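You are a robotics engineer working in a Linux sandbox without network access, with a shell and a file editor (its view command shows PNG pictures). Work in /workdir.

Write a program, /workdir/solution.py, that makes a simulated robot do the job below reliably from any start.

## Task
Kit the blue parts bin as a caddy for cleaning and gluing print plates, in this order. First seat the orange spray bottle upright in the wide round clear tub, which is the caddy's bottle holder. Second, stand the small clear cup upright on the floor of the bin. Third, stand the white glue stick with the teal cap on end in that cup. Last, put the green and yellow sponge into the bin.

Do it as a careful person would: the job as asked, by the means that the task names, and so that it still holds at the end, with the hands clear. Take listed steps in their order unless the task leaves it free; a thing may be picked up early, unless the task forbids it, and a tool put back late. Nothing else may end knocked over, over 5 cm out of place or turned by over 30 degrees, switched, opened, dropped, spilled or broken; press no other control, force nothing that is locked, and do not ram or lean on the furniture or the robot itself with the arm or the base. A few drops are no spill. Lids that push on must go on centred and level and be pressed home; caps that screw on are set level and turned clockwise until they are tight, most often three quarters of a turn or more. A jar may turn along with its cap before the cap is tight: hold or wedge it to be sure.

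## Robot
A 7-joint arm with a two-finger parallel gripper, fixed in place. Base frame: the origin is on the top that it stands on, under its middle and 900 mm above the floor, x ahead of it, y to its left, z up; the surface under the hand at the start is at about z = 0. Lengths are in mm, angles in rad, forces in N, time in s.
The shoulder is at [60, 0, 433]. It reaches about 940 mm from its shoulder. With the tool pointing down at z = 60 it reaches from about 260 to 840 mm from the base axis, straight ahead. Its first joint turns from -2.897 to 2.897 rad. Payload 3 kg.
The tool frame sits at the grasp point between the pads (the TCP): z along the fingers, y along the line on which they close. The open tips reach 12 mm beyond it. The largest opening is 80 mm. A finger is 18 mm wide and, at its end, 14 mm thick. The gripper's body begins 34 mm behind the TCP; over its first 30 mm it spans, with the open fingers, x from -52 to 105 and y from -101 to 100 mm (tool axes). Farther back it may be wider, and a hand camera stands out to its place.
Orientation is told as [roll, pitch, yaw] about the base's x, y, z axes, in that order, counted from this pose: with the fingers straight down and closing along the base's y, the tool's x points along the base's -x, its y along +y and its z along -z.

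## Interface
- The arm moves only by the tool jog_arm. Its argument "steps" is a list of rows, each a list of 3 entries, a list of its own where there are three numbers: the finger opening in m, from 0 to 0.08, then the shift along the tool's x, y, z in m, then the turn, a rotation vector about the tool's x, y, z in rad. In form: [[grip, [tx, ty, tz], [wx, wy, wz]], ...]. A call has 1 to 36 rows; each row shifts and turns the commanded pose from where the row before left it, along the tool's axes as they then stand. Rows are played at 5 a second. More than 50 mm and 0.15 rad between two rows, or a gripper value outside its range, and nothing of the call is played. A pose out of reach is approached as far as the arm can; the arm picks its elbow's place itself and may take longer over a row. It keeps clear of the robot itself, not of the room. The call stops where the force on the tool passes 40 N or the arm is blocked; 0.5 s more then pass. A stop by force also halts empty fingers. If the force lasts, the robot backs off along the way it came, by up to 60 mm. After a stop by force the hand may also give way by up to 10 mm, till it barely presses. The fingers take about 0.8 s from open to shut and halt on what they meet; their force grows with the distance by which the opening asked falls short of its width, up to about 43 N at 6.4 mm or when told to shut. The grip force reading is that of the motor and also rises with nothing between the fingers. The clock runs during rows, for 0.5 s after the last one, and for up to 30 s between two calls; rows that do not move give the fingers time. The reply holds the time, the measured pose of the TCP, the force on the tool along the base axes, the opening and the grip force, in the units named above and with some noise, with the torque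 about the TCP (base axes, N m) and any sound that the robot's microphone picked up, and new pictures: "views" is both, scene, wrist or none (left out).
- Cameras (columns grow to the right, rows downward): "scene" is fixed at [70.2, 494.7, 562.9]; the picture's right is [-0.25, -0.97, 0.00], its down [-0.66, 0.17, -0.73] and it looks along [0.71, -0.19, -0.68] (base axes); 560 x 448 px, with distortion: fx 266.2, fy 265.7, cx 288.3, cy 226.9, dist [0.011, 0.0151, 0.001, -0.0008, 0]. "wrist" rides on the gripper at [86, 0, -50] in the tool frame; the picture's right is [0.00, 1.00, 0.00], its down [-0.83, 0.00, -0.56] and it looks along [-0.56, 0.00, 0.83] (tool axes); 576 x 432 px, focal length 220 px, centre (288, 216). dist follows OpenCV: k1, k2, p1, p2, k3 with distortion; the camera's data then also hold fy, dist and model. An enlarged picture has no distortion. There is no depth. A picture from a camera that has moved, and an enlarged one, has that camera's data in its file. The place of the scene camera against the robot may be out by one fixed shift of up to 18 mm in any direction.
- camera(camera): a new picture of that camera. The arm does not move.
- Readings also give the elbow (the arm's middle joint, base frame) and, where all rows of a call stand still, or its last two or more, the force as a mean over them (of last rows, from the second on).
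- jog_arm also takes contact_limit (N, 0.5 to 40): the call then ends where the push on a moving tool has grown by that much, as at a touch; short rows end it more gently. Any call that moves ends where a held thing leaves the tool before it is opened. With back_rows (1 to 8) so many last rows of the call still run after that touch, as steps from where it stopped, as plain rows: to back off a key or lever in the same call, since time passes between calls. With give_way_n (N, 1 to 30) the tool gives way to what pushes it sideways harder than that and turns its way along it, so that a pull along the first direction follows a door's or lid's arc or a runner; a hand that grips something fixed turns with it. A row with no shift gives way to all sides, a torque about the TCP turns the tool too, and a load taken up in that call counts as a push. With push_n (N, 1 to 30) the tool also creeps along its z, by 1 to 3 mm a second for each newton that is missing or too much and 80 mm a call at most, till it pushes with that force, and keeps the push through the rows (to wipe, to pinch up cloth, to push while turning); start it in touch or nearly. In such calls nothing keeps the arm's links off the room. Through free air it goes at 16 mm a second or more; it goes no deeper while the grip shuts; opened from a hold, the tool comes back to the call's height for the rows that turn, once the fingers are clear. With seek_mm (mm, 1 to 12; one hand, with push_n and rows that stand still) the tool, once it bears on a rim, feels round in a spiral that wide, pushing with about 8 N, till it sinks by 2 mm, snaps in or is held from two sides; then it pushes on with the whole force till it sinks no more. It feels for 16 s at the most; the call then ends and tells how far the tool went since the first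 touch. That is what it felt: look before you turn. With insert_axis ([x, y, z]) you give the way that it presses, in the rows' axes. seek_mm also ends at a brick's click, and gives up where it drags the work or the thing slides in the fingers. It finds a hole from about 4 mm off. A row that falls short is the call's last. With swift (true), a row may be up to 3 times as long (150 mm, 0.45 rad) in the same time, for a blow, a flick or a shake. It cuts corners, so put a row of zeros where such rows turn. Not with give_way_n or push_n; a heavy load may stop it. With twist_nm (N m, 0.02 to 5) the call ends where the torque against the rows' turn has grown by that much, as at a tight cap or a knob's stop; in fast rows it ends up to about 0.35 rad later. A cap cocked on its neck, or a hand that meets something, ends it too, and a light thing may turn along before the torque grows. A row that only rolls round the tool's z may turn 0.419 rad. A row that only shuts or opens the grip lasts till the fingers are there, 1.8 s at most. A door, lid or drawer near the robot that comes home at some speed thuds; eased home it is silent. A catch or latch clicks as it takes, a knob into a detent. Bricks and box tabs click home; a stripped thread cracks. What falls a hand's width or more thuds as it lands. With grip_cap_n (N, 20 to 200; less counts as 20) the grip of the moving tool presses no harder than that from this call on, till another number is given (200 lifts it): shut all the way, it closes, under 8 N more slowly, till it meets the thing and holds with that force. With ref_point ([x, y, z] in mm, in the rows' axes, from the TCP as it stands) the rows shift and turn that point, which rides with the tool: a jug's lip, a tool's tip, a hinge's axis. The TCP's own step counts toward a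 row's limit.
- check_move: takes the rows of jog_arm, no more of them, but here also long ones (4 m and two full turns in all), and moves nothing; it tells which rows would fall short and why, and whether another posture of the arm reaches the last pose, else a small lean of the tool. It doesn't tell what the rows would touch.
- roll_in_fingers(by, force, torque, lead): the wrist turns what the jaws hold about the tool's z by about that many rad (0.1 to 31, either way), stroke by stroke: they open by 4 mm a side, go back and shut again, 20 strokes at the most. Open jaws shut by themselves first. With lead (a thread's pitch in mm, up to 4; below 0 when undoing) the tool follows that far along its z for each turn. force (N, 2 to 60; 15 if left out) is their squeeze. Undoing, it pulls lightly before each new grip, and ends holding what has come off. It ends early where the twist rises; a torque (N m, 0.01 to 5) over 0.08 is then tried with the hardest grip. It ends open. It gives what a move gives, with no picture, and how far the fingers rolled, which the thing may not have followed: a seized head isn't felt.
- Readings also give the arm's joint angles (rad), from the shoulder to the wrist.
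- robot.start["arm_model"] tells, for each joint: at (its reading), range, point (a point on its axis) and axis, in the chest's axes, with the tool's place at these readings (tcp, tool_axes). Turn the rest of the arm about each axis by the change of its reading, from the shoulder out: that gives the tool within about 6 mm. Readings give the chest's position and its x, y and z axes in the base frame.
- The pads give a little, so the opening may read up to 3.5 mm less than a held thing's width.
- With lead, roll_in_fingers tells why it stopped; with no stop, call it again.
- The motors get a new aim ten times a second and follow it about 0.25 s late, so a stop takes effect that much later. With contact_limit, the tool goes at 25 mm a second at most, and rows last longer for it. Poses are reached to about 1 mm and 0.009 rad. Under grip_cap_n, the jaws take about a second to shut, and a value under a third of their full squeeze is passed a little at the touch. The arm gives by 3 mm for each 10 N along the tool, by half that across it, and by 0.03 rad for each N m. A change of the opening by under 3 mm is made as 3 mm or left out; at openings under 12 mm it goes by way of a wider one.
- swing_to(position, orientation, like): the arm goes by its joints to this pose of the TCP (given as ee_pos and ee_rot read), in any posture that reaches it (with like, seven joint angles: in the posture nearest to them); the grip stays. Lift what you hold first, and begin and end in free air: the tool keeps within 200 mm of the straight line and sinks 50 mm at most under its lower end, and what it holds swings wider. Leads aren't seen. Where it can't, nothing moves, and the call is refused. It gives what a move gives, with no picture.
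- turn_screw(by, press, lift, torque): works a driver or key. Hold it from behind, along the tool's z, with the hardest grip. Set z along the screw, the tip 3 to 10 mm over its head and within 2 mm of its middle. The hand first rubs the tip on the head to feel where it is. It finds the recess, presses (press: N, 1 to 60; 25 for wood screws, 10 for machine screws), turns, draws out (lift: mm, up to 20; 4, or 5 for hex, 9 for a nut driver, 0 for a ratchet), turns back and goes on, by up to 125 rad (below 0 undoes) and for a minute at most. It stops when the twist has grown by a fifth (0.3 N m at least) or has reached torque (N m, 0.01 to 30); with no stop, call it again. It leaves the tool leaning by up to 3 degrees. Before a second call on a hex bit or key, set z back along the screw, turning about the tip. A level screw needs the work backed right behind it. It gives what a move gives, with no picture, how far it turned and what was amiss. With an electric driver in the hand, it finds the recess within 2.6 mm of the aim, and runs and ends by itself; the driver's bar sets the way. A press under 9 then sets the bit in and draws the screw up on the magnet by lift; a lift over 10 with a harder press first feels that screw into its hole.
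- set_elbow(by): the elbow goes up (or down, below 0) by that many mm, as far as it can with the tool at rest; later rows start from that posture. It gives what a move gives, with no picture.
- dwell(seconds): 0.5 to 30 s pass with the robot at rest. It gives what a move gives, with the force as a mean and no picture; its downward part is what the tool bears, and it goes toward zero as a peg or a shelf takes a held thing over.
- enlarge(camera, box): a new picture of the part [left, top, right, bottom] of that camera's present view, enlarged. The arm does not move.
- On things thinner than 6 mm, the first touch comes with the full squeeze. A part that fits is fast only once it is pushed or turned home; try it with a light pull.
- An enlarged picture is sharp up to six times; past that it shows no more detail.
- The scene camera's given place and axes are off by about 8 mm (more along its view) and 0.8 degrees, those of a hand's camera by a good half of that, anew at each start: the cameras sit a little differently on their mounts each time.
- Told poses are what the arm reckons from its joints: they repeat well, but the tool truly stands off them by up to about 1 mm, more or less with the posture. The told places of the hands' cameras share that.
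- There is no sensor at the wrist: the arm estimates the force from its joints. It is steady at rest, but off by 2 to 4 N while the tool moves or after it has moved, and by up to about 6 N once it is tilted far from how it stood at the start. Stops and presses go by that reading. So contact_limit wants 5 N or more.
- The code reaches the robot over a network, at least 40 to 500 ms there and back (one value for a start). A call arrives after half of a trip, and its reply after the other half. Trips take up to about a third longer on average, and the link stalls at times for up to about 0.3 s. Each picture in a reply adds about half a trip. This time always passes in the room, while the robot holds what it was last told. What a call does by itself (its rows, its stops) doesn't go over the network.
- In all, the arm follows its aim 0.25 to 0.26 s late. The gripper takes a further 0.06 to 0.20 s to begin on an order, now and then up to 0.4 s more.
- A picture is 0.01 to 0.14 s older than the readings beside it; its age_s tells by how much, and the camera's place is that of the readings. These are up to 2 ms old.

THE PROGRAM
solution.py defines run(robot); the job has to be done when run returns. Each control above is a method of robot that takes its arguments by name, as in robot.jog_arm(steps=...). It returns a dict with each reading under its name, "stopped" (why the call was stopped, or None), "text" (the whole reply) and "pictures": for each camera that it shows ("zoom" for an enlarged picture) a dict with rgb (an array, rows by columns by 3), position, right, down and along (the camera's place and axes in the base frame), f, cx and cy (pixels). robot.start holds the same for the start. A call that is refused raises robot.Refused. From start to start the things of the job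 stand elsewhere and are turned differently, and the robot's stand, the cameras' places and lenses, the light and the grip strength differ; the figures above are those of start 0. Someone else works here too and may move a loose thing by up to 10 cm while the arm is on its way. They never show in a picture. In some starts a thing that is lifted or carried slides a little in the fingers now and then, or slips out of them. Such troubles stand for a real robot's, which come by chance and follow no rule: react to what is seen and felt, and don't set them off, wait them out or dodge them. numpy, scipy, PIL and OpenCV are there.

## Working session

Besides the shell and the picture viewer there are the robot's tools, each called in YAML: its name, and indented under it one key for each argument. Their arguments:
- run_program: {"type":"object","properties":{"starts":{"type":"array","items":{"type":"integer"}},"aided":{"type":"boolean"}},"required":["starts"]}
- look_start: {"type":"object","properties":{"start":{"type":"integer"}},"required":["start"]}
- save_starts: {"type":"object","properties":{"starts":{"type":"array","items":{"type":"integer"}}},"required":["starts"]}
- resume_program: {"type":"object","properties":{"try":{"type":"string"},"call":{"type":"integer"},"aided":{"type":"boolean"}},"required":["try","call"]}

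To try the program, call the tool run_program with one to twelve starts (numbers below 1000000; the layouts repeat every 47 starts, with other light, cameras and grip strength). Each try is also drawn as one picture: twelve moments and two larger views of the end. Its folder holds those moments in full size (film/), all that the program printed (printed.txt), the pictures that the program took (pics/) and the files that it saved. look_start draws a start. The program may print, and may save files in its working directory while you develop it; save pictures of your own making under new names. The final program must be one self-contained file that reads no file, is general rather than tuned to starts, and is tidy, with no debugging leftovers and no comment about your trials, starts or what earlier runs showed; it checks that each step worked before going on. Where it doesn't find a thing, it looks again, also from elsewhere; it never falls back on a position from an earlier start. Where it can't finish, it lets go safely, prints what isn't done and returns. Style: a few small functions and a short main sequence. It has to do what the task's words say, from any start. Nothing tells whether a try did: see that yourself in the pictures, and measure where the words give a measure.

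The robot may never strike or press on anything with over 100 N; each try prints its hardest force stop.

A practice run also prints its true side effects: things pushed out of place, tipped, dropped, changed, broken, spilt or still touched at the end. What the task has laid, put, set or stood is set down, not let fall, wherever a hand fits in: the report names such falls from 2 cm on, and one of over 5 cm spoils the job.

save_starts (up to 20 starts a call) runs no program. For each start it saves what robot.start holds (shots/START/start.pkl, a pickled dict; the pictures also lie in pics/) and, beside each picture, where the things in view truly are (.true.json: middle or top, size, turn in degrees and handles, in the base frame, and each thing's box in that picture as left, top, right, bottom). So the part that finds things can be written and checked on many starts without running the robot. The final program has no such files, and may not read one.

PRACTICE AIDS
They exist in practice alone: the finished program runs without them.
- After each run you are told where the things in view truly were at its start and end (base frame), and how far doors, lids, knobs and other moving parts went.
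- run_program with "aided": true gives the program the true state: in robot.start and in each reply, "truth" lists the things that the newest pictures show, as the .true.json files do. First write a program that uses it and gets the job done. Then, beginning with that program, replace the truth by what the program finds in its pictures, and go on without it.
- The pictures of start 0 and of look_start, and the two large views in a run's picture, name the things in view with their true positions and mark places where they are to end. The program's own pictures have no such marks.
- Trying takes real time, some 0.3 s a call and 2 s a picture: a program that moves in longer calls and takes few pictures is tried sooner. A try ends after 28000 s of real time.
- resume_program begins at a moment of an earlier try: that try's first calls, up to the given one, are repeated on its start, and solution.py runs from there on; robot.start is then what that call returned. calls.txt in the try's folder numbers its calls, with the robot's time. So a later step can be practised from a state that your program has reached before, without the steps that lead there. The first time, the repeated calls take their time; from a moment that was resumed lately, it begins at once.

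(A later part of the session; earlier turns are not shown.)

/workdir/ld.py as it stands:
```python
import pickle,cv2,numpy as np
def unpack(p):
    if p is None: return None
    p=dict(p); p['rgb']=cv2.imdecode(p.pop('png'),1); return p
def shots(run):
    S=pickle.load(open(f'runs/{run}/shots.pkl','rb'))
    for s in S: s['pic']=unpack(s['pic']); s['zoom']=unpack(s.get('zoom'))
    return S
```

```bash
cd /workdir && cat dev/p3_fit.py
```

```text
# ---------------------------------------------------------------- seeing

# log(red / green), log(blue / green); the last two only keep other things out of the rest
COLOURS = {"wood": (0.36, -0.69), "orange": (0.76, -1.25), "blue": (-0.38, 0.54), "white": (0.07, -0.14),
           "teal": (-0.58, -0.14), "green": (-0.33, -0.54), "yellow": (0.14, -0.9),
           "scarlet": (1.4, 0.0), "bright green": (-1.15, -0.8)}
COMPASS = np.float32(ring(0, 1, count=32)[:, :2].T)


def chromaticity(rgb):
    logs = np.log(cv2.GaussianBlur(np.float32(rgb), (0, 0), 0.6) + 4)
    return logs, logs[..., [0, 2]] - logs[..., 1:2]


def colour_cast(picture):
    """How far the bench's wood lies off its usual colour under this light and camera."""
    offsets = chromaticity(picture["rgb"])[1].reshape(-1, 2) - COLOURS["wood"]
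    return np.median(np.vstack([offsets[(abs(offsets) < (0.15, 0.3)).all(1)], (0, 0)]), axis=0)


class View:
    """A picture of the hand's camera, as one map for each colour; `fingers` are corners of what blocks it."""

    def __init__(self, picture, fingers, cast, mount):
        self.told = np.eye(4)
        self.told[:3] = np.c_[picture["right"], picture["down"], picture["along"], picture["position"]]
        self.mount = mount
        self.focus, self.centre = picture["f"], np.float32([picture["cx"] - 0.5, picture["cy"] - 0.5])
        logs, chroma = chromaticity(picture["rgb"])
        red, green, blue = logs.transpose(2, 0, 1)
        offsets = np.float32([chroma - cast - colour for colour in COLOURS.values()])
        likeness = np.exp(-np.linalg.norm(offsets, axis=-1) / 0.04) + 1e-20
        self.maps = dict(zip(COLOURS, likeness / likeness.sum(0)))
        self.maps["white"] *= ((green - 4.0) / 0.5).clip(0, 1)
        self.maps["green"] *= (green - 2.4).clip(0, 1)
        self.maps["bare"] = np.float32((np.linalg.norm(offsets[0] / (0.11, 0.26), axis=-1) < 1) & (red > 3.8))
        self.maps["red"] = red
        self.maps["cool"] = (blue - red + 1).clip(0, 1)             # blue that mirrors the bench turns grey
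        self.maps["clear"] = -abs(red - 4.1) - abs(blue - red)      # clear plastic dulls what is behind it
        self.maps["shown"] = np.pad(np.ones_like(green)[2:-2, 2:-2], 2)
        for corners in fingers:
            cv2.fillConvexPoly(self.maps["shown"], cv2.convexHull(np.int32(self.project(corners)[0])), 0)

    def project(self, points):
        """Pixels and depths of points; those behind the camera land outside the picture."""
        local = np.float32(moved(np.linalg.inv(self.told @ self.mount), points))
        depth = local[..., 2:].clip(min=5)
        return np.float32(local[..., :2] / depth * self.focus + self.centre + 1e4 * (depth == 5)), depth

    def read(self, name, pixels):
        return map_coordinates(self.maps[name], [pixels[..., 1], pixels[..., 0]], order=1, mode="nearest")

    def border(self, colour, inside, outside):
        """From -1 to 1: how well a patch of that colour ends, or a rim runs, between each pair of pixels."""
        if colour == "rim":
            across = np.multiply.outer(np.linspace(-0.5, 0.5, 5), outside - inside)
            over, along = (abs(np.diff(self.read("red", (inside + outside) / 2 + way), axis=0)).sum(0)
                           for way in (across, across[..., ::-1] * (1, -1)))
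            return 1.3 * (over - along) / (over + along + 0.06)
        within, beyond = (self.read("cool" if colour == "blue" else colour, side) for side in (inside, outside))
        if colour == "clear":
            return np.tanh((within - beyond) / 0.1) * np.exp(-((within - beyond) / 1.3) ** 2)
        if colour == "white":
            beyond *= 1 - np.tanh(abs(self.read("red", inside) - self.read("red", outside)) / 0.3)
        return within - beyond


def silhouettes(pixels, count):
    """Points, outward normals and spacing along the convex outline of each set of pixels."""
    corners = np.take_along_axis(pixels, (pixels @ COMPASS).argmax(1)[..., None], 1)
    sides = np.roll(corners, -1, 1) - corners
    lengths = np.linalg.norm(sides, axis=2)
    ends = lengths.cumsum(1)
    at = (np.arange(count) + 0.5) / count * ends[:, -1:]
    side = np.arange(len(pixels))[:, None], (at[..., None] > ends[:, None]).sum(2)
    along = unit(sides[side])
    points = corners[side] + along * (at - ends[side] + lengths[side])[..., None]
    return points, along[..., ::-1] * (1, -1), ends[:, -1:] / count


def fit_score(views, thing, poses, reach, count=60):
    """For each pose, the share of the thing's visible outlines along which its colours end, give or take `reach`."""
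    found, expected = np.zeros(len(poses)), np.zeros(len(poses))
    for view in views:
        shapes = [(colour, *view.project(corners @ poses[:, :3, :3].transpose(0, 2, 1) + poses[:, None, :3, 3]))
                  for colour, corners in thing.parts if colour]
        solids = [shape for shape in shapes if shape[0] not in ("clear", "rim")]
        for colour, pixels, depth in shapes:
            scale = view.focus / depth.mean(1)
            points, normals, spacing = silhouettes(pixels, count)
            offsets = np.array([0.35, 1])[:, None, None, None] * normals * (reach * scale[..., None] + 0.5)
            step = view.border(colour, points - offsets, points + offsets)
            weight = spacing / scale * view.read("shown", points)
            for other_colour, other, other_depth in (shape for shape in solids if shape[1] is not pixels):
                depth_inside = ((other @ COMPASS).max(1, keepdims=True) - points @ COMPASS).min(2) / scale
                hides = (other_colour == colour) | (other_depth.mean(1) < depth.mean(1))
                weight *= 1 - hides * (depth_inside / 2 + 0.5).clip(0, 1)
            found += (step.mean(0) * weight).sum(1)
            expected += weight.sum(1) + 0.05 * count * (spacing / scale)[:, 0] * (depth.min(1)[:, 0] > 5)
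    return found / (expected + 1)


def refine(views, thing, place, reaches=(8, 3, 1.2), tilting=False):
    """Climb to the best fit by sliding and turning the thing, or also tilting it; gives place and score."""
    lever = np.ptp(moved(place, thing.corners)[:, :2], axis=0).max() / 2 * np.pi / 180
    for reach in reaches:
        for stride in (reach / 2, reach / 5):
            strides = stride * block((0, -1, 1), (0, -1, 1), (0, -1, 1))
            shifts = np.array([pose(x, y, yaw=turn / lever) for x, y, turn in strides]
                              + [pose(z=z, pitch=a / lever, roll=b / lever) for z, a, b in strides if tilting])
            for _ in range(8):
                middle = pose(*thing.middle(place))
                trials = middle @ shifts @ np.linalg.inv(middle) @ place
                scores = fit_score(views, thing, trials, reach)
                if scores.max() < scores[0] + 1e-4:
                    break
                place = trials[scores.argmax()]
    return place, fit_score(views, thing, place[None], 2.5)[0]


def cue(view, thing, points):
    """How much each point looks like the thing: in colour or, if it is clear, duller than what is around."""
    pixels = view.project(points)[0]
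    if thing.parts[0][0] == "clear":
        value = np.median([view.border("clear", pixels, view.project(points + offset)[0])
                           for offset in ring(0, 62, count=8)], axis=0)
    else:
        value = sum(view.read(colour, pixels) for colour in {part[0] for part in thing.parts} - {None, "white"})
    return (value - 0.2) * view.read("shown", pixels)


def search(views, thing, rests, middle, span):
    """Fits with their scores, best first, among the ways of resting anywhere within `span` of `middle`."""
    line_up = np.arange(-span, span + 1, 5)
    cells = block(middle[0] + line_up, middle[1] + line_up, (0,))
    corners = thing.parts[0][1]
    reach = max(np.ptp(corners[:, 1]) / 9, 9)
    fits = []
    for rest in rests:
        heart = moved(rest, corners).mean(0)
        cues = np.mean([cue(view, thing, cells + (0, 0, heart[2])) for view in views], axis=0)
        cues = cv2.GaussianBlur(cues.reshape(len(line_up), -1), (0, 0), reach / 3, borderType=cv2.BORDER_CONSTANT)
        peaks = np.flatnonzero((cues == cv2.dilate(cues, np.ones((5, 5)))) & (cues >= cues.max() - 0.7 * abs(cues.max())))
        likely = cells[peaks[np.argsort(-cues.flat[peaks])[:10]]]
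        likely = (likely[:, None] + 1.3 * reach * block((0, -1, 1), (0, -1, 1), (0,))).reshape(-1, 3)
        spins = SPINS[:1] if thing.twins is SPINS and rest[2, 2] > 0.9 else SPINS
        poses = np.tile(spins @ pose(*-heart[:2]) @ rest, (len(likely), 1, 1))
        poses[:, :3, 3] += likely.repeat(len(spins), axis=0)
        scores = fit_score(views, thing, poses, reach, 20)
        for _ in range(4):
            best = poses[scores.argmax()]
            fits.append(refine(views, thing, best, (1.6 * reach, reach / 1.5, 3)))
            scores[(abs(poses - best)[:, :3] < (0.5, 0.5, 0.5, 30)).all((1, 2))] = -1
    fits.sort(key=lambda fit: -fit[1])
    log("      search", thing.name, [(f[0][:3, 3].round().tolist(), round(f[1], 2)) for f in fits[:4]])
    return fits


def calibrate(views, middle):
    """The camera's true seat on the hand: that with which all views agree on the bench's grain."""
    line_up = np.arange(-450, 450, 3)
    bench = block(middle[0] + line_up, middle[1] + line_up, (0,)).reshape(len(line_up), -1, 3)

    def plan_views(name, seat):
        for view in views:
            view.mount = pose(*seat[:3], *seat[3:] / 6)
        return np.array([cv2.remap(view.maps[name], view.project(bench)[0], None, cv2.INTER_LINEAR) for view in views])

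    def mismatch(seat):
        def smooth(image, mask, width):
            return cv2.GaussianBlur(image * mask, (0, 0), width) / (cv2.GaussianBlur(mask, (0, 0), width) + 1e-6)
        grain = masks * [smooth(image, mask, blur) - smooth(image, mask, 2 * blur)
                         for image, mask in zip(plan_views("red", seat), masks)]
        return (grain - grain.sum(0) / masks.sum(0).clip(min=1))[masks > 0]

    seat = np.zeros(6)
    for blur in (2.5, 1.2, 0.7):
        masks = np.float32([cv2.erode(bare, np.ones((7, 7))) > 0.99 for bare in plan_views("bare", seat)])
        masks *= masks.sum(0) > 1
        for _ in range(5):
            error = mismatch(seat)
            slopes = np.array([mismatch(seat + nudge) - mismatch(seat - nudge) for nudge in np.eye(6) / 2])
            weighted = slopes / (1 + (error / (3 * np.median(abs(error)))) ** 2)
            seat -= 1.4 * np.linalg.solve(weighted @ slopes.T + 1e-4 * np.eye(6), weighted @ error)
    log("mount", seat.round(2))
    return pose(*seat[:3], *seat[3:] / 6)
```

```bash
cd /workdir && cat dev/p3_see.py
```

```text
def carve(views, places):
    """Where the bench is bare, and how high whatever else stands on it can be, given what was seen past it."""
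    grid = block(*(corner + CELL * np.arange(count) for corner, count in zip(CORNER, CELLS)), (0,))
    levels = np.arange(0, 80, 10)
    free = np.zeros((len(levels), *CELLS), bool)
    for view in views:
        speckle = cv2.cornerMinEigenVal(view.maps["red"].copy(), 7)     # tells cork from the grain of wood
        bare = view.maps["bare"] * view.maps["shown"] * (speckle < 0.019 ** 2)
        for cells, level in zip(free, levels):
            pixels, depth = view.project(grid.reshape(*CELLS, 3) + (0, 0, level))
            cells |= (cv2.remap(bare, pixels, None, cv2.INTER_LINEAR) > 0.99) & (depth[..., 0] < 620)
    loose = [(thing, place) for thing, place in places.items() if thing is not TUB]
    known = cv2.dilate(stamp(np.zeros(CELLS, np.float32), loose, 1), disc(12)) > 0
    heights = cv2.morphologyEx(np.float32(10 * (~free).cumprod(0).sum(0) * ~known), cv2.MORPH_OPEN, disc(6))
    bench = cv2.morphologyEx(np.uint8(free[0]), cv2.MORPH_CLOSE, disc(130))
    return bench & (heights == 0), heights * bench


class Eyes:
    """What the hand's camera has shown: the places of the things, the bare bench and the clutter on it."""

    SURE, PLAIN = 0.3, 0.45     # scores from which a fit is believed, and no better one is looked for

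    def __init__(self, arm):
        self.arm = arm
        self.first = arm.robot.start["pictures"]["wrist"]
        self.cast = colour_cast(self.first)
        self.mount = pose()
        self.camera = np.linalg.inv(arm.tool) @ self.view(self.first).told
        self.places = {}
        self.snags = []         # where the fingers have met something unseen
        self.bare = self.clutter = None

    def view(self, picture):
        fingers = moved(self.arm.tool, finger_points(self.arm.reading["width"]))
        return View(picture, fingers, self.cast, self.mount)

    def look(self):
        return self.view(self.arm.robot.camera(camera="wrist")["pictures"]["wrist"])

    def zoom(self, points):
        """An enlarged view that takes in the points, as far as the camera sees them."""
        local = moved(np.linalg.inv(self.arm.tool @ self.camera), points)
        centre = np.array([self.first["cx"], self.first["cy"]])
        pixels = local[:, :2] / local[:, 2:].clip(min=20) * self.first["f"] + centre
        low = (pixels.min(0) - 15).clip(0, 2 * centre - 100)
        box = np.r_[low, (pixels.max(0) + 15).clip(low + 100, 2 * centre)].astype(int).tolist()
        return self.view(self.arm.robot.enlarge(camera="wrist", box=box)["pictures"]["zoom"])

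    def circle(self, centre, height):
        """Stop at three stations round a point, with the camera on another side each time."""
        for turn in (-75, 45, 165)[::1 if self.arm.joints[6] > -0.8 else -1]:
            station = pose(*centre[:2], height, bearing(centre) + turn) @ pose(-40) @ DOWN
            self.arm.travel(station, height)
            yield

    def sweep(self, heading, radius, height):
        centre = moved(pose(*SHOULDER, heading), (radius, 0, 0))
        return [self.look() for _ in self.circle(centre, height)]

    def find_bin(self, views):
        """Its y is taken to lead away from the robot. False if the views do not show it."""
        place = search(views, BIN, BIN.rests, (450, 0), 750)[0][0]
        self.places[BIN] = place @ pose(yaw=180 * (within(place, pose(*SHOULDER))[1] > 0))
        log("bin", fmt(self.places[BIN]), fit_score(views, BIN, place[None], 25).round(2))
        return fit_score(views, BIN, place[None], 25)[0] > 0.2

    def survey(self):
        """Find the bin, then look over the bench before and beside it, away from the wall behind."""
        scene = self.arm.robot.start["pictures"]["scene"]
        if not (self.find_bin([self.view(self.first), View(scene, [], colour_cast(scene), pose())])
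                or self.find_bin(self.sweep(bearing(self.arm.tool[:3, 3]), 310, 400))):
            raise Stuck("the bin is not to be seen")
        views = self.sweep(bearing(self.places[BIN][:3, 3]), 380, 390)
        self.find_bin(views)
        views += self.sweep(bearing(self.places[BIN][:3, 3]), radius(self.places[BIN]) - 60, 330)
        views += self.sweep(bearing(SHOULDER + self.places[BIN][:3, 1]), 620, 360)
        self.mount = calibrate(views, 0.8 * self.places[BIN][:2, 3])
        keep("mount", self.mount)
        for view in views:
            view.mount = self.mount
        self.places[BIN] = refine(views, BIN, self.places[BIN])[0]
        for thing in (BOTTLE, CUP, GLUE, SPONGE):
            place, score = search(views, thing, thing.rests, 0.7 * self.places[BIN][:2, 3], 600)[0]
            report("survey", thing, place, score)
            if score > 0.5 * self.SURE:
                self.places[thing] = place
        self.bare, self.clutter = carve(views, self.places)
        keep("maps", self.bare, self.clutter, dict(self.places))

    def confirm(self, thing):
        """From where the hand is: whether the thing is still at its place, which is made more exact."""
        expected = self.places[thing]
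        place, score = refine([self.zoom(moved(expected, thing.corners))], thing, expected, (5, 2.5, 1.2))
        report("confirm", thing, place, score)
        if score < self.SURE or apart(place, expected) > 8:
            return False
        self.places[thing] = place
        return True

    def study(self, thing, around):
        """Look from three sides at a place, or at the bin if it is in there; True if the thing is found."""
        inside = over_bin(self.places, around)
        centre = self.places[BIN][:3, 3] if inside else around
        region = block((-90, 90), (-90, 90), (0, 100)) + (*centre[:2], 0)
        region = moved(self.places[BIN], BIN.corners) if inside else region
        if thing in self.places:
            region = np.vstack([region, moved(self.places[thing], thing.corners)])
        views = [self.zoom(region) for _ in self.circle(centre, HOVER + 20)]
        place, score = None, 0
        for other, expected in list(self.places.items()):
            if other is thing or inside and over_bin(self.places, other.middle(expected)):
                fit = refine(views, other, expected)
                report("study", other, *fit)
                if other is thing:
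                    place, score = fit
                elif fit[1] > self.SURE:
                    self.places[other] = fit[0]
        if score < self.PLAIN:
            fits = search(views, thing, [raised(rest, FLOOR * inside) for rest in thing.rests], centre, 130)
            for start, tilting in [(fits[0][0], False)] + [(fit[0], True) for fit in fits[:3] if thing.grips]:
                fit = refine(views, thing, start, (14, 8, 3, 1.2) if tilting else (3, 1.2), tilting)
                report("tilted" if tilting else "near by", thing, *fit)
                if fit[1] > score + 0.04 + 0.06 * tilting:
                    place, score = fit
        if score > self.SURE:
            self.places[thing] = place
        return score > self.SURE

    def find(self, thing, around=None):
        """Look where the thing should be; failing that, over the whole bench, each time from elsewhere."""
        if around is not None and self.study(thing, around):
            return
        heading = bearing(SHOULDER + self.places[BIN][:3, 1])
        for near, far, height in ((380, 660, 350), (320, 540, 300)):
            self.places.pop(thing, None)
            views = self.sweep(heading, near, height) + self.sweep(heading, far, height)
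            for place, _ in search(views, thing, thing.rests, 0.7 * self.places[BIN][:2, 3], 600)[:2]:
                self.places[thing] = place
                if self.study(thing, thing.middle(place)):
                    return
        self.places.pop(thing)
        raise Stuck(f"the {thing.name} is not to be found")

    def sag(self, thing, place):
        """How far below `place` the held thing seems to hang, and how clearly it shows."""
        depths = np.arange(-10, 42, 1.5)
        trials = np.array([pose(x, y, -depth) @ place for depth in depths for x, y, _ in ring(0, 2, count=4)])
        scores = fit_score([self.look()], thing, trials, 4).reshape(len(depths), -1).max(1)
        report("sag", thing, raised(place, -depths[scores.argmax()]), scores.max(), depths[scores.argmax()])
        return depths[scores.argmax()], scores.max()

    def free_spots(self, thing):
        """Up to three bare places with room round them, on the robot's side of the bin, easy to reach."""
        others = [(other, place) for other, place in self.places.items() if other is not thing]
        room = CELL * cv2.distanceTransform(stamp(self.bare, others, 0), cv2.DIST_L2, 5)
        spots = CORNER + CELL * np.argwhere(room > 48)
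        sides = (spots - self.places[BIN][:2, 3]) @ self.places[BIN][:2, 0] * near_side(self.places)
        merits = (3 * room[room > 48].clip(max=90) - abs(np.hypot(*(spots - SHOULDER[:2]).T) - 560)
                  - 0.3 * np.hypot(*(spots - self.places[thing][:2, 3]).T) - 1e4 * (sides < 100))
        chosen = []
        for spot in spots[np.argsort(-merits)[:(merits > -1e3).sum()]]:
            if len(chosen) < 3 and all(np.hypot(*(spot - other)) > 70 for other in chosen):
                chosen.append(spot)
        log("   spots", [within(self.places[BIN], pose(*spot))[:2].round().tolist() for spot in chosen])
        return chosen
```

```bash
cd /workdir && cat dev/p4_job.py
```

```text
# ---------------------------------------------------------------- where things are to go

EASY_RADIUS = 808   # from the shoulder's axis; farther out the hand cannot stand upright in the bin


def radius(place):
    return np.hypot(*(place[:2, 3] - SHOULDER[:2]))


def bearing(point):
    return np.degrees(np.arctan2(point[1] - SHOULDER[1], point[0] - SHOULDER[0]))


def within(frame, place):
    return (np.linalg.inv(frame) @ place)[:3, 3]


def over_bin(places, point):
    return (abs(within(places[BIN], pose(*point))[:2]) < (74, 116)).all()


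def bin_is_far(places):
    return radius(places[BIN] @ pose(y=45)) > EASY_RADIUS


def near_side(places):
    """The sign of the bin's x on the side that faces the robot."""
    return np.sign(within(places[BIN], pose(*SHOULDER))[0])


def tub_in_front(places):
    return within(places[BIN], places[TUB])[1] < 0


def tub_shove(places):
    """How the tub has to slide so that the free end of the bin is within reach."""
    y = within(places[BIN], places[TUB])[1]
    return places[BIN][:3, 1] * (30 - y if bin_is_far(places) and y < 20 else 0)


def bottle_goals(places):
    """Across the bin if the hand is to work behind the bottle; else with the nozzle to the back."""
    seat = pose(*tub_shove(places)) @ places[BIN] @ pose(*within(places[BIN], places[TUB])) @ pose(z=FLOOR)
    if bin_is_far(places):
        return np.array([seat @ pose(yaw=yaw) for yaw in (60, 75, 90, 105)])
    return np.array([seat @ pose(yaw=yaw * near_side(places)) @ pose(y=-5, yaw=flip)
                     for yaw in (15, 30) for flip in (0, 180)])


def cup_goals(places):
    """The corner of the bin's free end on the robot's side, which leaves room for the sponge."""
    return places[BIN] @ pose(31 * near_side(places), 69 if tub_in_front(places) else -73, FLOOR) @ SPINS


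def glue_goals(places):
    return pose(*places[CUP][:2, 3], 2 * FLOOR) @ SPINS


def sponge_goals(places):
    """On end beside the cup, wherever it stays clear of the walls and of what is in the bin."""
    points = np.unique(skirts(places, but=SPONGE)[:, :2].round(1), axis=0)

    def gap(spot):
        hull = cv2.convexHull(np.float32(moved(spot, SPONGE.corners)[:, :2]))
        near = points[np.hypot(*(points - spot[:2, 3]).T) < 60]
        return min((-cv2.pointPolygonTest(hull, tuple(point), True) for point in near), default=60)

    spots = np.array([places[BIN] @ pose(-x * near_side(places), y, FLOOR) @ spin @ SPONGE.rests[0]
                      for x in range(20, 45, 4) for spin in SPINS
                      for y in (range(27, 80, 8) if tub_in_front(places) else range(-82, -30, 8))])
    gaps = np.array([gap(spot) for spot in spots])
    return spots[gaps >= min(5, gaps.max() - 2)]


def stands_in(thing, holder, leeway, lean):
    """A test of whether the thing stands on the holder's floor, near enough to its axis and to upright."""
    def test(places):
        x, y, z = within(places[holder], places[thing])
        return np.hypot(x, y) < leeway and z < 15 and places[thing][2, 2] > np.cos(np.radians(lean))
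    return test


def in_bin(thing, places):
    return over_bin(places, thing.middle(places[thing]))


@dataclass
class Step:
    """One part of the job; `slack` is how far short of the floor the thing may be let go."""
    words: str
    thing: Thing
    goals: object
    slack: int
    done: object


STEPS = [
    Step("seat the spray bottle in the tub", BOTTLE, bottle_goals, 0, stands_in(BOTTLE, TUB, 25, 10)),
    Step("stand the cup in the bin", CUP, cup_goals, 18,
         lambda places: in_bin(CUP, places) and stands_in(CUP, BIN, 110, 10)(places)),
    Step("stand the glue stick in the cup", GLUE, glue_goals, 10, stands_in(GLUE, CUP, 24, 28)),
    Step("put the sponge into the bin", SPONGE, sponge_goals, 17, lambda places: in_bin(SPONGE, places))]


# ---------------------------------------------------------------- choosing grasps

@dataclass
class Plan:
    """One pick and place: the grip, its grasp before and after closing, the twin that it takes, and its goal."""
    grip: Grip
    grasp: np.ndarray
    held: np.ndarray
    twin: np.ndarray
    goal: np.ndarray = None
    final: bool = True


def make_plan(step, eyes):
    """Straight to a goal if one grasp serves both ends well, else to a free spot on the bench; or None."""
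    thing, room = step.thing, Room(eyes, step.thing)
    starts, goals = eyes.places[thing] @ thing.twins, step.goals(eyes.places)
    options = [(grip, *pair) for grip in thing.grips for pair in zip(grip.grasps, grip.settled or grip.grasps)]
    tipping = 4 if eyes.places[thing][2, 2] > 0.9 else np.inf
    here = np.array([room.risk(starts @ grasp, grip.opening) + (tipping if grip.settled else 0)
                     for grip, grasp, _ in options])
    there = np.array([room.risk(raised(goals @ held, step.slack), grip.parting) for grip, _, held in options])
    take, leave = here.min(1, keepdims=True), there.min(1, keepdims=True)
    risks, final = take + there, True
    log("plan", thing.name, "take", take.min().round(1), "leave", leave.min().round(1), "direct", risks.min().round(1), risks.min(1).argmin())
    spots = eyes.free_spots(thing) if risks.min() > take.min() + leave.min() + 2 else []
    if spots:
        present = max(thing.rests, key=lambda rest: rest[2, :3] @ eyes.places[thing][2, :3])
        ways = [thing.rests[0]] + [present] * (present is not thing.rests[0])
        rests = np.array([pose(*spot) @ spin @ way for spot in spots for spin in SPINS for way in ways])
        between = np.array([room.risk(rests @ held, grip.opening) for grip, _, held in options])
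        staged = take + between + (between + leave).min(0).clip(max=leave.min() + 12) + 1
        log("  staged", staged.min().round(1), staged.min(1).argmin(), take[staged.min(1).argmin()].round(1))
        if staged.min() < risks.min():
            risks, goals, final = staged, rests, False
    if risks.min() == np.inf:
        return None
    best = risks.min(1).argmin()
    grip, grasp, held = options[best]
    turn = abs(posture(starts @ grasp)[2][:, 2:] - posture(goals @ held)[2][:, 2])
    twin, goal = divmod((here[best][:, None] + risks[best] + 0.06 * turn).argmin(), len(goals))
    return Plan(grip, grasp, held, thing.twins[twin], goals[goal], final)


# ---------------------------------------------------------------- the job

def stand_off(tool):
    """Where the hand comes from and leaves to: straight above, or back along fingers that lean far."""
    return tool @ pose(z=-45) if tool[2, 2] > -0.85 else raised(tool, 45)


def let_go(arm, opening):
    arm.fingers(opening)
    arm.move(stand_off(arm.tool), 8)


def pick(arm, eyes, thing, plan):
    """Close on the thing, looking again on the way down; False if it has moved or was missed."""
    def grasp():
        return eyes.places[thing] @ plan.twin @ plan.grasp

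    arm.opening = plan.grip.opening
    if not (arm.travel(raised(stand_off(grasp()), 50)) and eyes.confirm(thing)
            and arm.move(stand_off(grasp())) and eyes.confirm(thing) and arm.move(stand_off(grasp()))):
        return False
    if arm.move(grasp(), 10, contact_limit=9):
        arm.fingers(0, plan.grip.force)
        log("GRIP", thing.name, arm.reading["width"])
        if arm.holds(plan.grip):
            return True
    else:
        eyes.snags += list(moved(arm.tool, block((0,), (-arm.opening / 2 - 7, arm.opening / 2 + 7), (12,))))
    let_go(arm, plan.grip.opening)
    return False


def lift(arm, eyes, thing, plan):
    """Lift the gripped thing off the bench; False if it slides far in the fingers or out of them."""
    place = arm.tool @ np.linalg.inv(plan.twin @ plan.held)
    before, _ = eyes.sag(thing, place)
    if not (arm.move(raised(arm.tool, CARRY_GAP), 8) and arm.holds(plan.grip)):
        return False
    after, score = eyes.sag(thing, raised(place, CARRY_GAP))
    return after - before < 10 or score < Eyes.SURE


def set_down(arm, room, thing, plan, goal, slack=0):
    """Carry the thing to the goal and lower it till it touches, or as far as the hand has room."""
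    tool = goal @ plan.held
    heights = np.arange(-3, slack + 1.0)
    gaps = clearance(np.array([raised(tool, height) for height in heights]), plan.grip.parting, room.points)
    short = heights[np.argmax(gaps >= min(1.5, gaps.max()))]
    log("set down", thing.name, fmt(tool), "short by", short, "room", gaps[[0, -1]].round(1))
    load = moved(np.linalg.inv(plan.held), cloud(thing.corners))
    if not (arm.carry(tool, load, room.relief) and arm.move(raised(tool, CARRY_GAP + short), 10, contact_limit=14)):
        return False
    arm.move(raised(tool, short), 5, contact_limit=8)
    return arm.holds(plan.grip)


def shove_tub(arm, eyes, shove):
    """Slide the tub along the bin's floor with the bottle that is held in it."""
    start = raised(arm.tool, 5)
    arm.follow([start, pose(*(shove + 9 * unit(shove))) @ start, pose(*shove) @ start], 5)
    arm.move(raised(arm.tool, -8), 4, contact_limit=8)
    eyes.places[TUB] = pose(*shove) @ eyes.places[TUB]


def deliver(arm, eyes, step, plan):
    """Take the gripped thing to the plan's goal, or else back to where it came from, and let go."""
    thing, room = step.thing, Room(eyes, step.thing)
    origin = eyes.places[thing] @ plan.twin
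    shove = tub_shove(eyes.places) * (thing is BOTTLE and plan.final)
    if not lift(arm, eyes, thing, plan):
        log("SLID", thing.name)
        arm.move(origin @ plan.grasp, 5, contact_limit=8)
        left = origin
    elif set_down(arm, room, thing, plan, pose(*-shove) @ plan.goal, step.slack * plan.final):
        if shove.any():
            shove_tub(arm, eyes, shove)
        left = plan.goal
    elif arm.holds(plan.grip) and set_down(arm, room, thing, plan, origin):
        log("PUT BACK", thing.name)
        left = origin
    else:
        log("LOST", thing.name)
        left = arm.tool @ np.linalg.inv(plan.held)
        left = raised(left, -moved(left, thing.corners)[:, 2].min())
        if arm.holds(plan.grip):
            arm.move(left @ plan.held, 5, contact_limit=8)
    let_go(arm, plan.grip.parting)
    eyes.places[thing] = left @ np.linalg.inv(plan.twin)


def carry_out(arm, eyes, step):
    thing = step.thing
    if thing not in eyes.places:
        eyes.find(thing)
    for _ in range(9):
        if step.done(eyes.places):
            return
        plan = make_plan(step, eyes)
        if plan: log("  grasp", fmt(plan.grasp), "goal in bin", fmt(np.linalg.inv(eyes.places[BIN]) @ plan.goal), plan.final)
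        if plan and pick(arm, eyes, thing, plan):
            deliver(arm, eyes, step, plan)
        eyes.find(thing, around=thing.middle(eyes.places[thing]))
    if not step.done(eyes.places):
        raise Stuck(f"the {thing.name} did not get to its place")


def draw_bin_nearer(arm, eyes):
    """Slide a far bin a little toward the robot by its side wall."""
    grip, room = BIN.grips[0], Room(eyes, BIN)
    grasp = grip.grasps[room.risk(eyes.places[BIN] @ np.array(grip.grasps), grip.opening).argmin()]
    if pick(arm, eyes, BIN, Plan(grip, grasp, grasp, pose())):
        slide = pose(*(eyes.places[BIN][:3, :3] @ [6 * near_side(eyes.places), -45, 0]))
        arm.move(slide @ arm.tool, 4)
        let_go(arm, grip.parting)
        for thing in (BIN, TUB):
            eyes.places[thing] = slide @ eyes.places[thing]
    eyes.find(TUB, around=eyes.places[BIN][:3, 3])


def empty_hand(arm):
    """Lower whatever is held till it touches, and let go."""
    if arm.opening == 0:
        arm.move(raised(arm.tool, -arm.tool[2, 3]), 10, contact_limit=8)
        let_go(arm, 46)


def run(robot):
    robot = Spy(robot)
    arm = Arm(robot)
    eyes = Eyes(arm)
    finished = []
    try:
        eyes.survey()
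        eyes.find(TUB, around=eyes.places[BIN][:3, 3])
        if bin_is_far(eyes.places):
            draw_bin_nearer(arm, eyes)
        for step in STEPS:
            carry_out(arm, eyes, step)
            finished.append(step)
        for t, p in eyes.places.items(): log("END", t.name, fmt(np.linalg.inv(eyes.places[BIN]) @ p))
    except (Stuck, robot.Refused) as why:
        empty_hand(arm)
        print("Stopped:", why)
    finally: pickle.dump(SHOTS, open("shots.pkl", "wb"))
    for step in STEPS:
        if step not in finished or not step.done(eyes.places):
            print("Not done:", step.words)
```

```bash
cd /workdir && cat t22.py; echo ------; cat t21.py; echo ------; cat sv.py; echo -----; cat lg.sh; ls; ls runs 2>/dev/null | tail -30
```

```text
from sv import *
import copy
RIM=Thing("rim",[CUP.parts[1]]); CL=Thing("cl",[CUP.parts[0]])
for run in sys.argv[1:]:
    S,V=load2(run); views=[V(i) for i in range(9)]; true=S[8]['T'][CUP]; B=S[8]['T'][BIN]
    t0=time.time(); lu=np.arange(-600,601,15); c=0.7*B[:2,3]
    cells=block(c[0]+lu,c[1]+lu,(0,)); poses=np.tile(pose(),(len(cells),1,1)); poses[:,:3,3]=cells
    sc=fit_score(views,CUP,poses,9,20); t1=time.time()-t0; out=[]
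    for _ in range(4):
        b=poses[sc.argmax()]; s0=sc.max(); p,s=refine(views,CUP,b,(14,6,3)); sc[np.linalg.norm(cells-b[:3,3],axis=1)<40]=-1
        out.append(f"{'TRUE' if apart(p,true)<10 else within(B,p)[:2].round()} {s0:.2f}>{s:.2f} rim {fit_score(views,RIM,p[None],2.5)[0]:.2f}")
    f=search(views,CUP,CUP.rests[1:],c,600)[0]
    print(run,f"{t1:.1f}s",' | '.join(out),f'|| lying {f[1]:.2f} rim {fit_score(views,RIM,f[0][None],2.5)[0]:.2f}',flush=True)
------
from sv import *
run=sys.argv[1]
S,V=load2(run); views=[V(i) for i in range(9)]
true=S[8]['T'][CUP] if CUP in S[8]['T'] else None
print(fmt(true), refine(views,CUP,true)[1])
ims=[]
for v in views:
    print(fit_score([v],CUP,true[None],2.5).round(2), cue(v,CUP,true[:3,3][None]+(0,0,42)).round(2))
    im=draw(None,v,CUP,true); ims.append(im)
cv2.imwrite('m.png',np.vstack([np.hstack(ims[k:k+3]) for k in (0,3,6)]))
------
# offline harness
from ld import *; from mont import mont
import glob,time,sys,os
exec(''.join(open(f'dev/{n}.py').read() for n in ('p1_geom','p0_log','p2_plan','p3_fit','p3_see','p4_job')))
def log(*a): 
    if os.environ.get('V'): print(*a)
def load(run,n=6):
    S=shots(run); cast=colour_cast(S[0]['pic']); f=f'runs/{run}/mount.npy'
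    for s in S:
        for k in ('pic','zoom'):
            if s[k]: s[k]['fingers']=moved(s['tool'],finger_points(s['width']))
    for s in S: s['T']={NAMES[k]:true_pose(t) for k,t in s['truth'].items()}
    M=np.load(f); return S,lambda p:View(p,p['fingers'],cast,M)
def load2(run):
    """new format: list S (index = # in log minus 1), view maker"""
    S=pickle.load(open(f'runs/{run}/shots.pkl','rb')); M=[s['data'][0] for s in S if s['tag']=='mount']; M=M[0] if M else pose()
    cast=colour_cast(dict(rgb=cv2.imread(sorted(glob.glob(f'runs/{run}/pics/000_wrist.png'))[0])[...,::-1])) if glob.glob(f'runs/{run}/pics/000_wrist.png') else None
    for s in S:
        if 'pic' in s:
            r=np.degrees(s['ee'][1]); s['tool']=pose(*s['ee'][0],r[2],r[1],r[0])@DOWN; s['T']={NAMES[k]:true_pose(t) for k,t in s['truth'].items()}
    if cast is None: cast=colour_cast(unpack(S[0]['pic']))
    def V(i,mount=None):
        s=S[i]; p=unpack(s['pic']); v=View(p,moved(s['tool'],finger_points(s['width'])),cast,M if mount is None else mount); v.bgr=np.ascontiguousarray(p['rgb'][...,::-1]); return v
    return S,V
def draw(pic,view,thing,place,k=1,im=None,col=(0,255,255)):
    if im is None: im=cv2.resize(pic['rgb'][...,::-1] if pic else view.bgr,None,fx=k,fy=k,interpolation=cv2.INTER_CUBIC)
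    for c,corners in thing.parts:
        px=(view.project(moved(place,corners))[0]+.5)*k-.5
        if c: cv2.polylines(im,[cv2.convexHull(np.int32(px*16))],True,col,1,cv2.LINE_AA,4)
    return im
def err(place,true):
    d=place[:3,3]-true[:3,3]; yaw=np.degrees(np.arctan2(*(place[:3,:3]@true[:3,:3].T)[1::-1,0])); return np.r_[d,yaw]
RUNS=[d[5:] for d in sorted(glob.glob('runs/011*'))]
PAL={"wood":(60,110,140),"orange":(0,128,255),"blue":(255,0,0),"white":(255,255,255),"teal":(200,200,0),"green":(0,130,0),"yellow":(0,255,255),"scarlet":(0,0,255),"bright green":(0,255,0)}
def paint(v): return np.uint8(sum(v.maps[k][...,None]*np.array(c) for k,c in PAL.items() if k in v.maps).clip(0,255)*(0.5+0.5*v.maps['shown'][...,None]))
def showmap(bare,clutter,places):
    im=cv2.applyColorMap(np.uint8(clutter*1.9),cv2.COLORMAP_JET); im[clutter==0]=0; im[bare>0]=(120,120,120)
    im=cv2.resize(im,None,fx=3,fy=3,interpolation=cv2.INTER_NEAREST)
    for t,p in places.items():
        t=t if not isinstance(t,str) else [x for x in NAMES.values() if x.name==t][0]
        cv2.polylines(im,[cv2.convexHull(np.int32(((moved(p,t.corners)[:,:2]-CORNER)/CELL+.5)*3)[:,::-1].copy())],True,(255,255,255),1)
    return np.ascontiguousarray(im[::-1,::-1])
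-----
#!/bin/bash
# lg.sh run [width]: short log
grep -v -E "^   (jog|travel|elbow)|^      search|^  grasp" runs/$1/log.txt | sed -E 's/ rpy\[[^]]*\]//; s/(see .* [0-9.-]+) \[[^]]*\]/\1/; s/, /,/g' | cut -c1-${2:-130}; echo "-- stops"; grep -n -E "STOP|heard" runs/$1/log.txt | sed -E 's/ q=\[[^]]*\]//; s/ r=\[[^]]*\]//' | cut -c1-200
__pycache__
arr.py
build.sh
cal.py
col.py
dev
dev_ctx2
dev_ctx3
dump.py
ed.py
feas.py
ld.py
lg.sh
m.png
meas.py
mont.py
o1.txt
o2.txt
offplan.py
pics
runs
shots
slides.py
solution.py
start0
sv.py
t1.py
t10.py
t11.py
t12.py
t13.py
t14.py
t15.py
t16.py
t17.py
t18.py
t19.py
t2.py
t20.py
t21.py
t22.py
t3.py
t4.py
t5.py
t6.py
t7.py
t8.py
t9.py
v
v.png
010_start10
010_start27
010_start3
010_start30
010_start37
010_start5
011_start10
011_start14
011_start21
011_start22
011_start24
011_start27
011_start30
011_start35
011_start38
011_start42
011_start45
011_start6
012_start14
012_start22
013_start10
013_start21
013_start22
013_start27
013_start30
013_start7
014_start21
014_start42
015_start21
015_start42
```

```bash
cd /workdir && python t21.py 015_start42
```

```text
[610.0, 656.0, 0.0] rpy[0.0, 0.0, 138.0] 0.3626854370308497
[0.] [-0.]
[0.] [-0.47]
[0.] [-0.]
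[0.44] [-0.71]
[0.42] [-0.4]
[0.] [-0.]
[0.64] [0.74]
[0.22] [-0.24]
[0.59] [-0.01]
```

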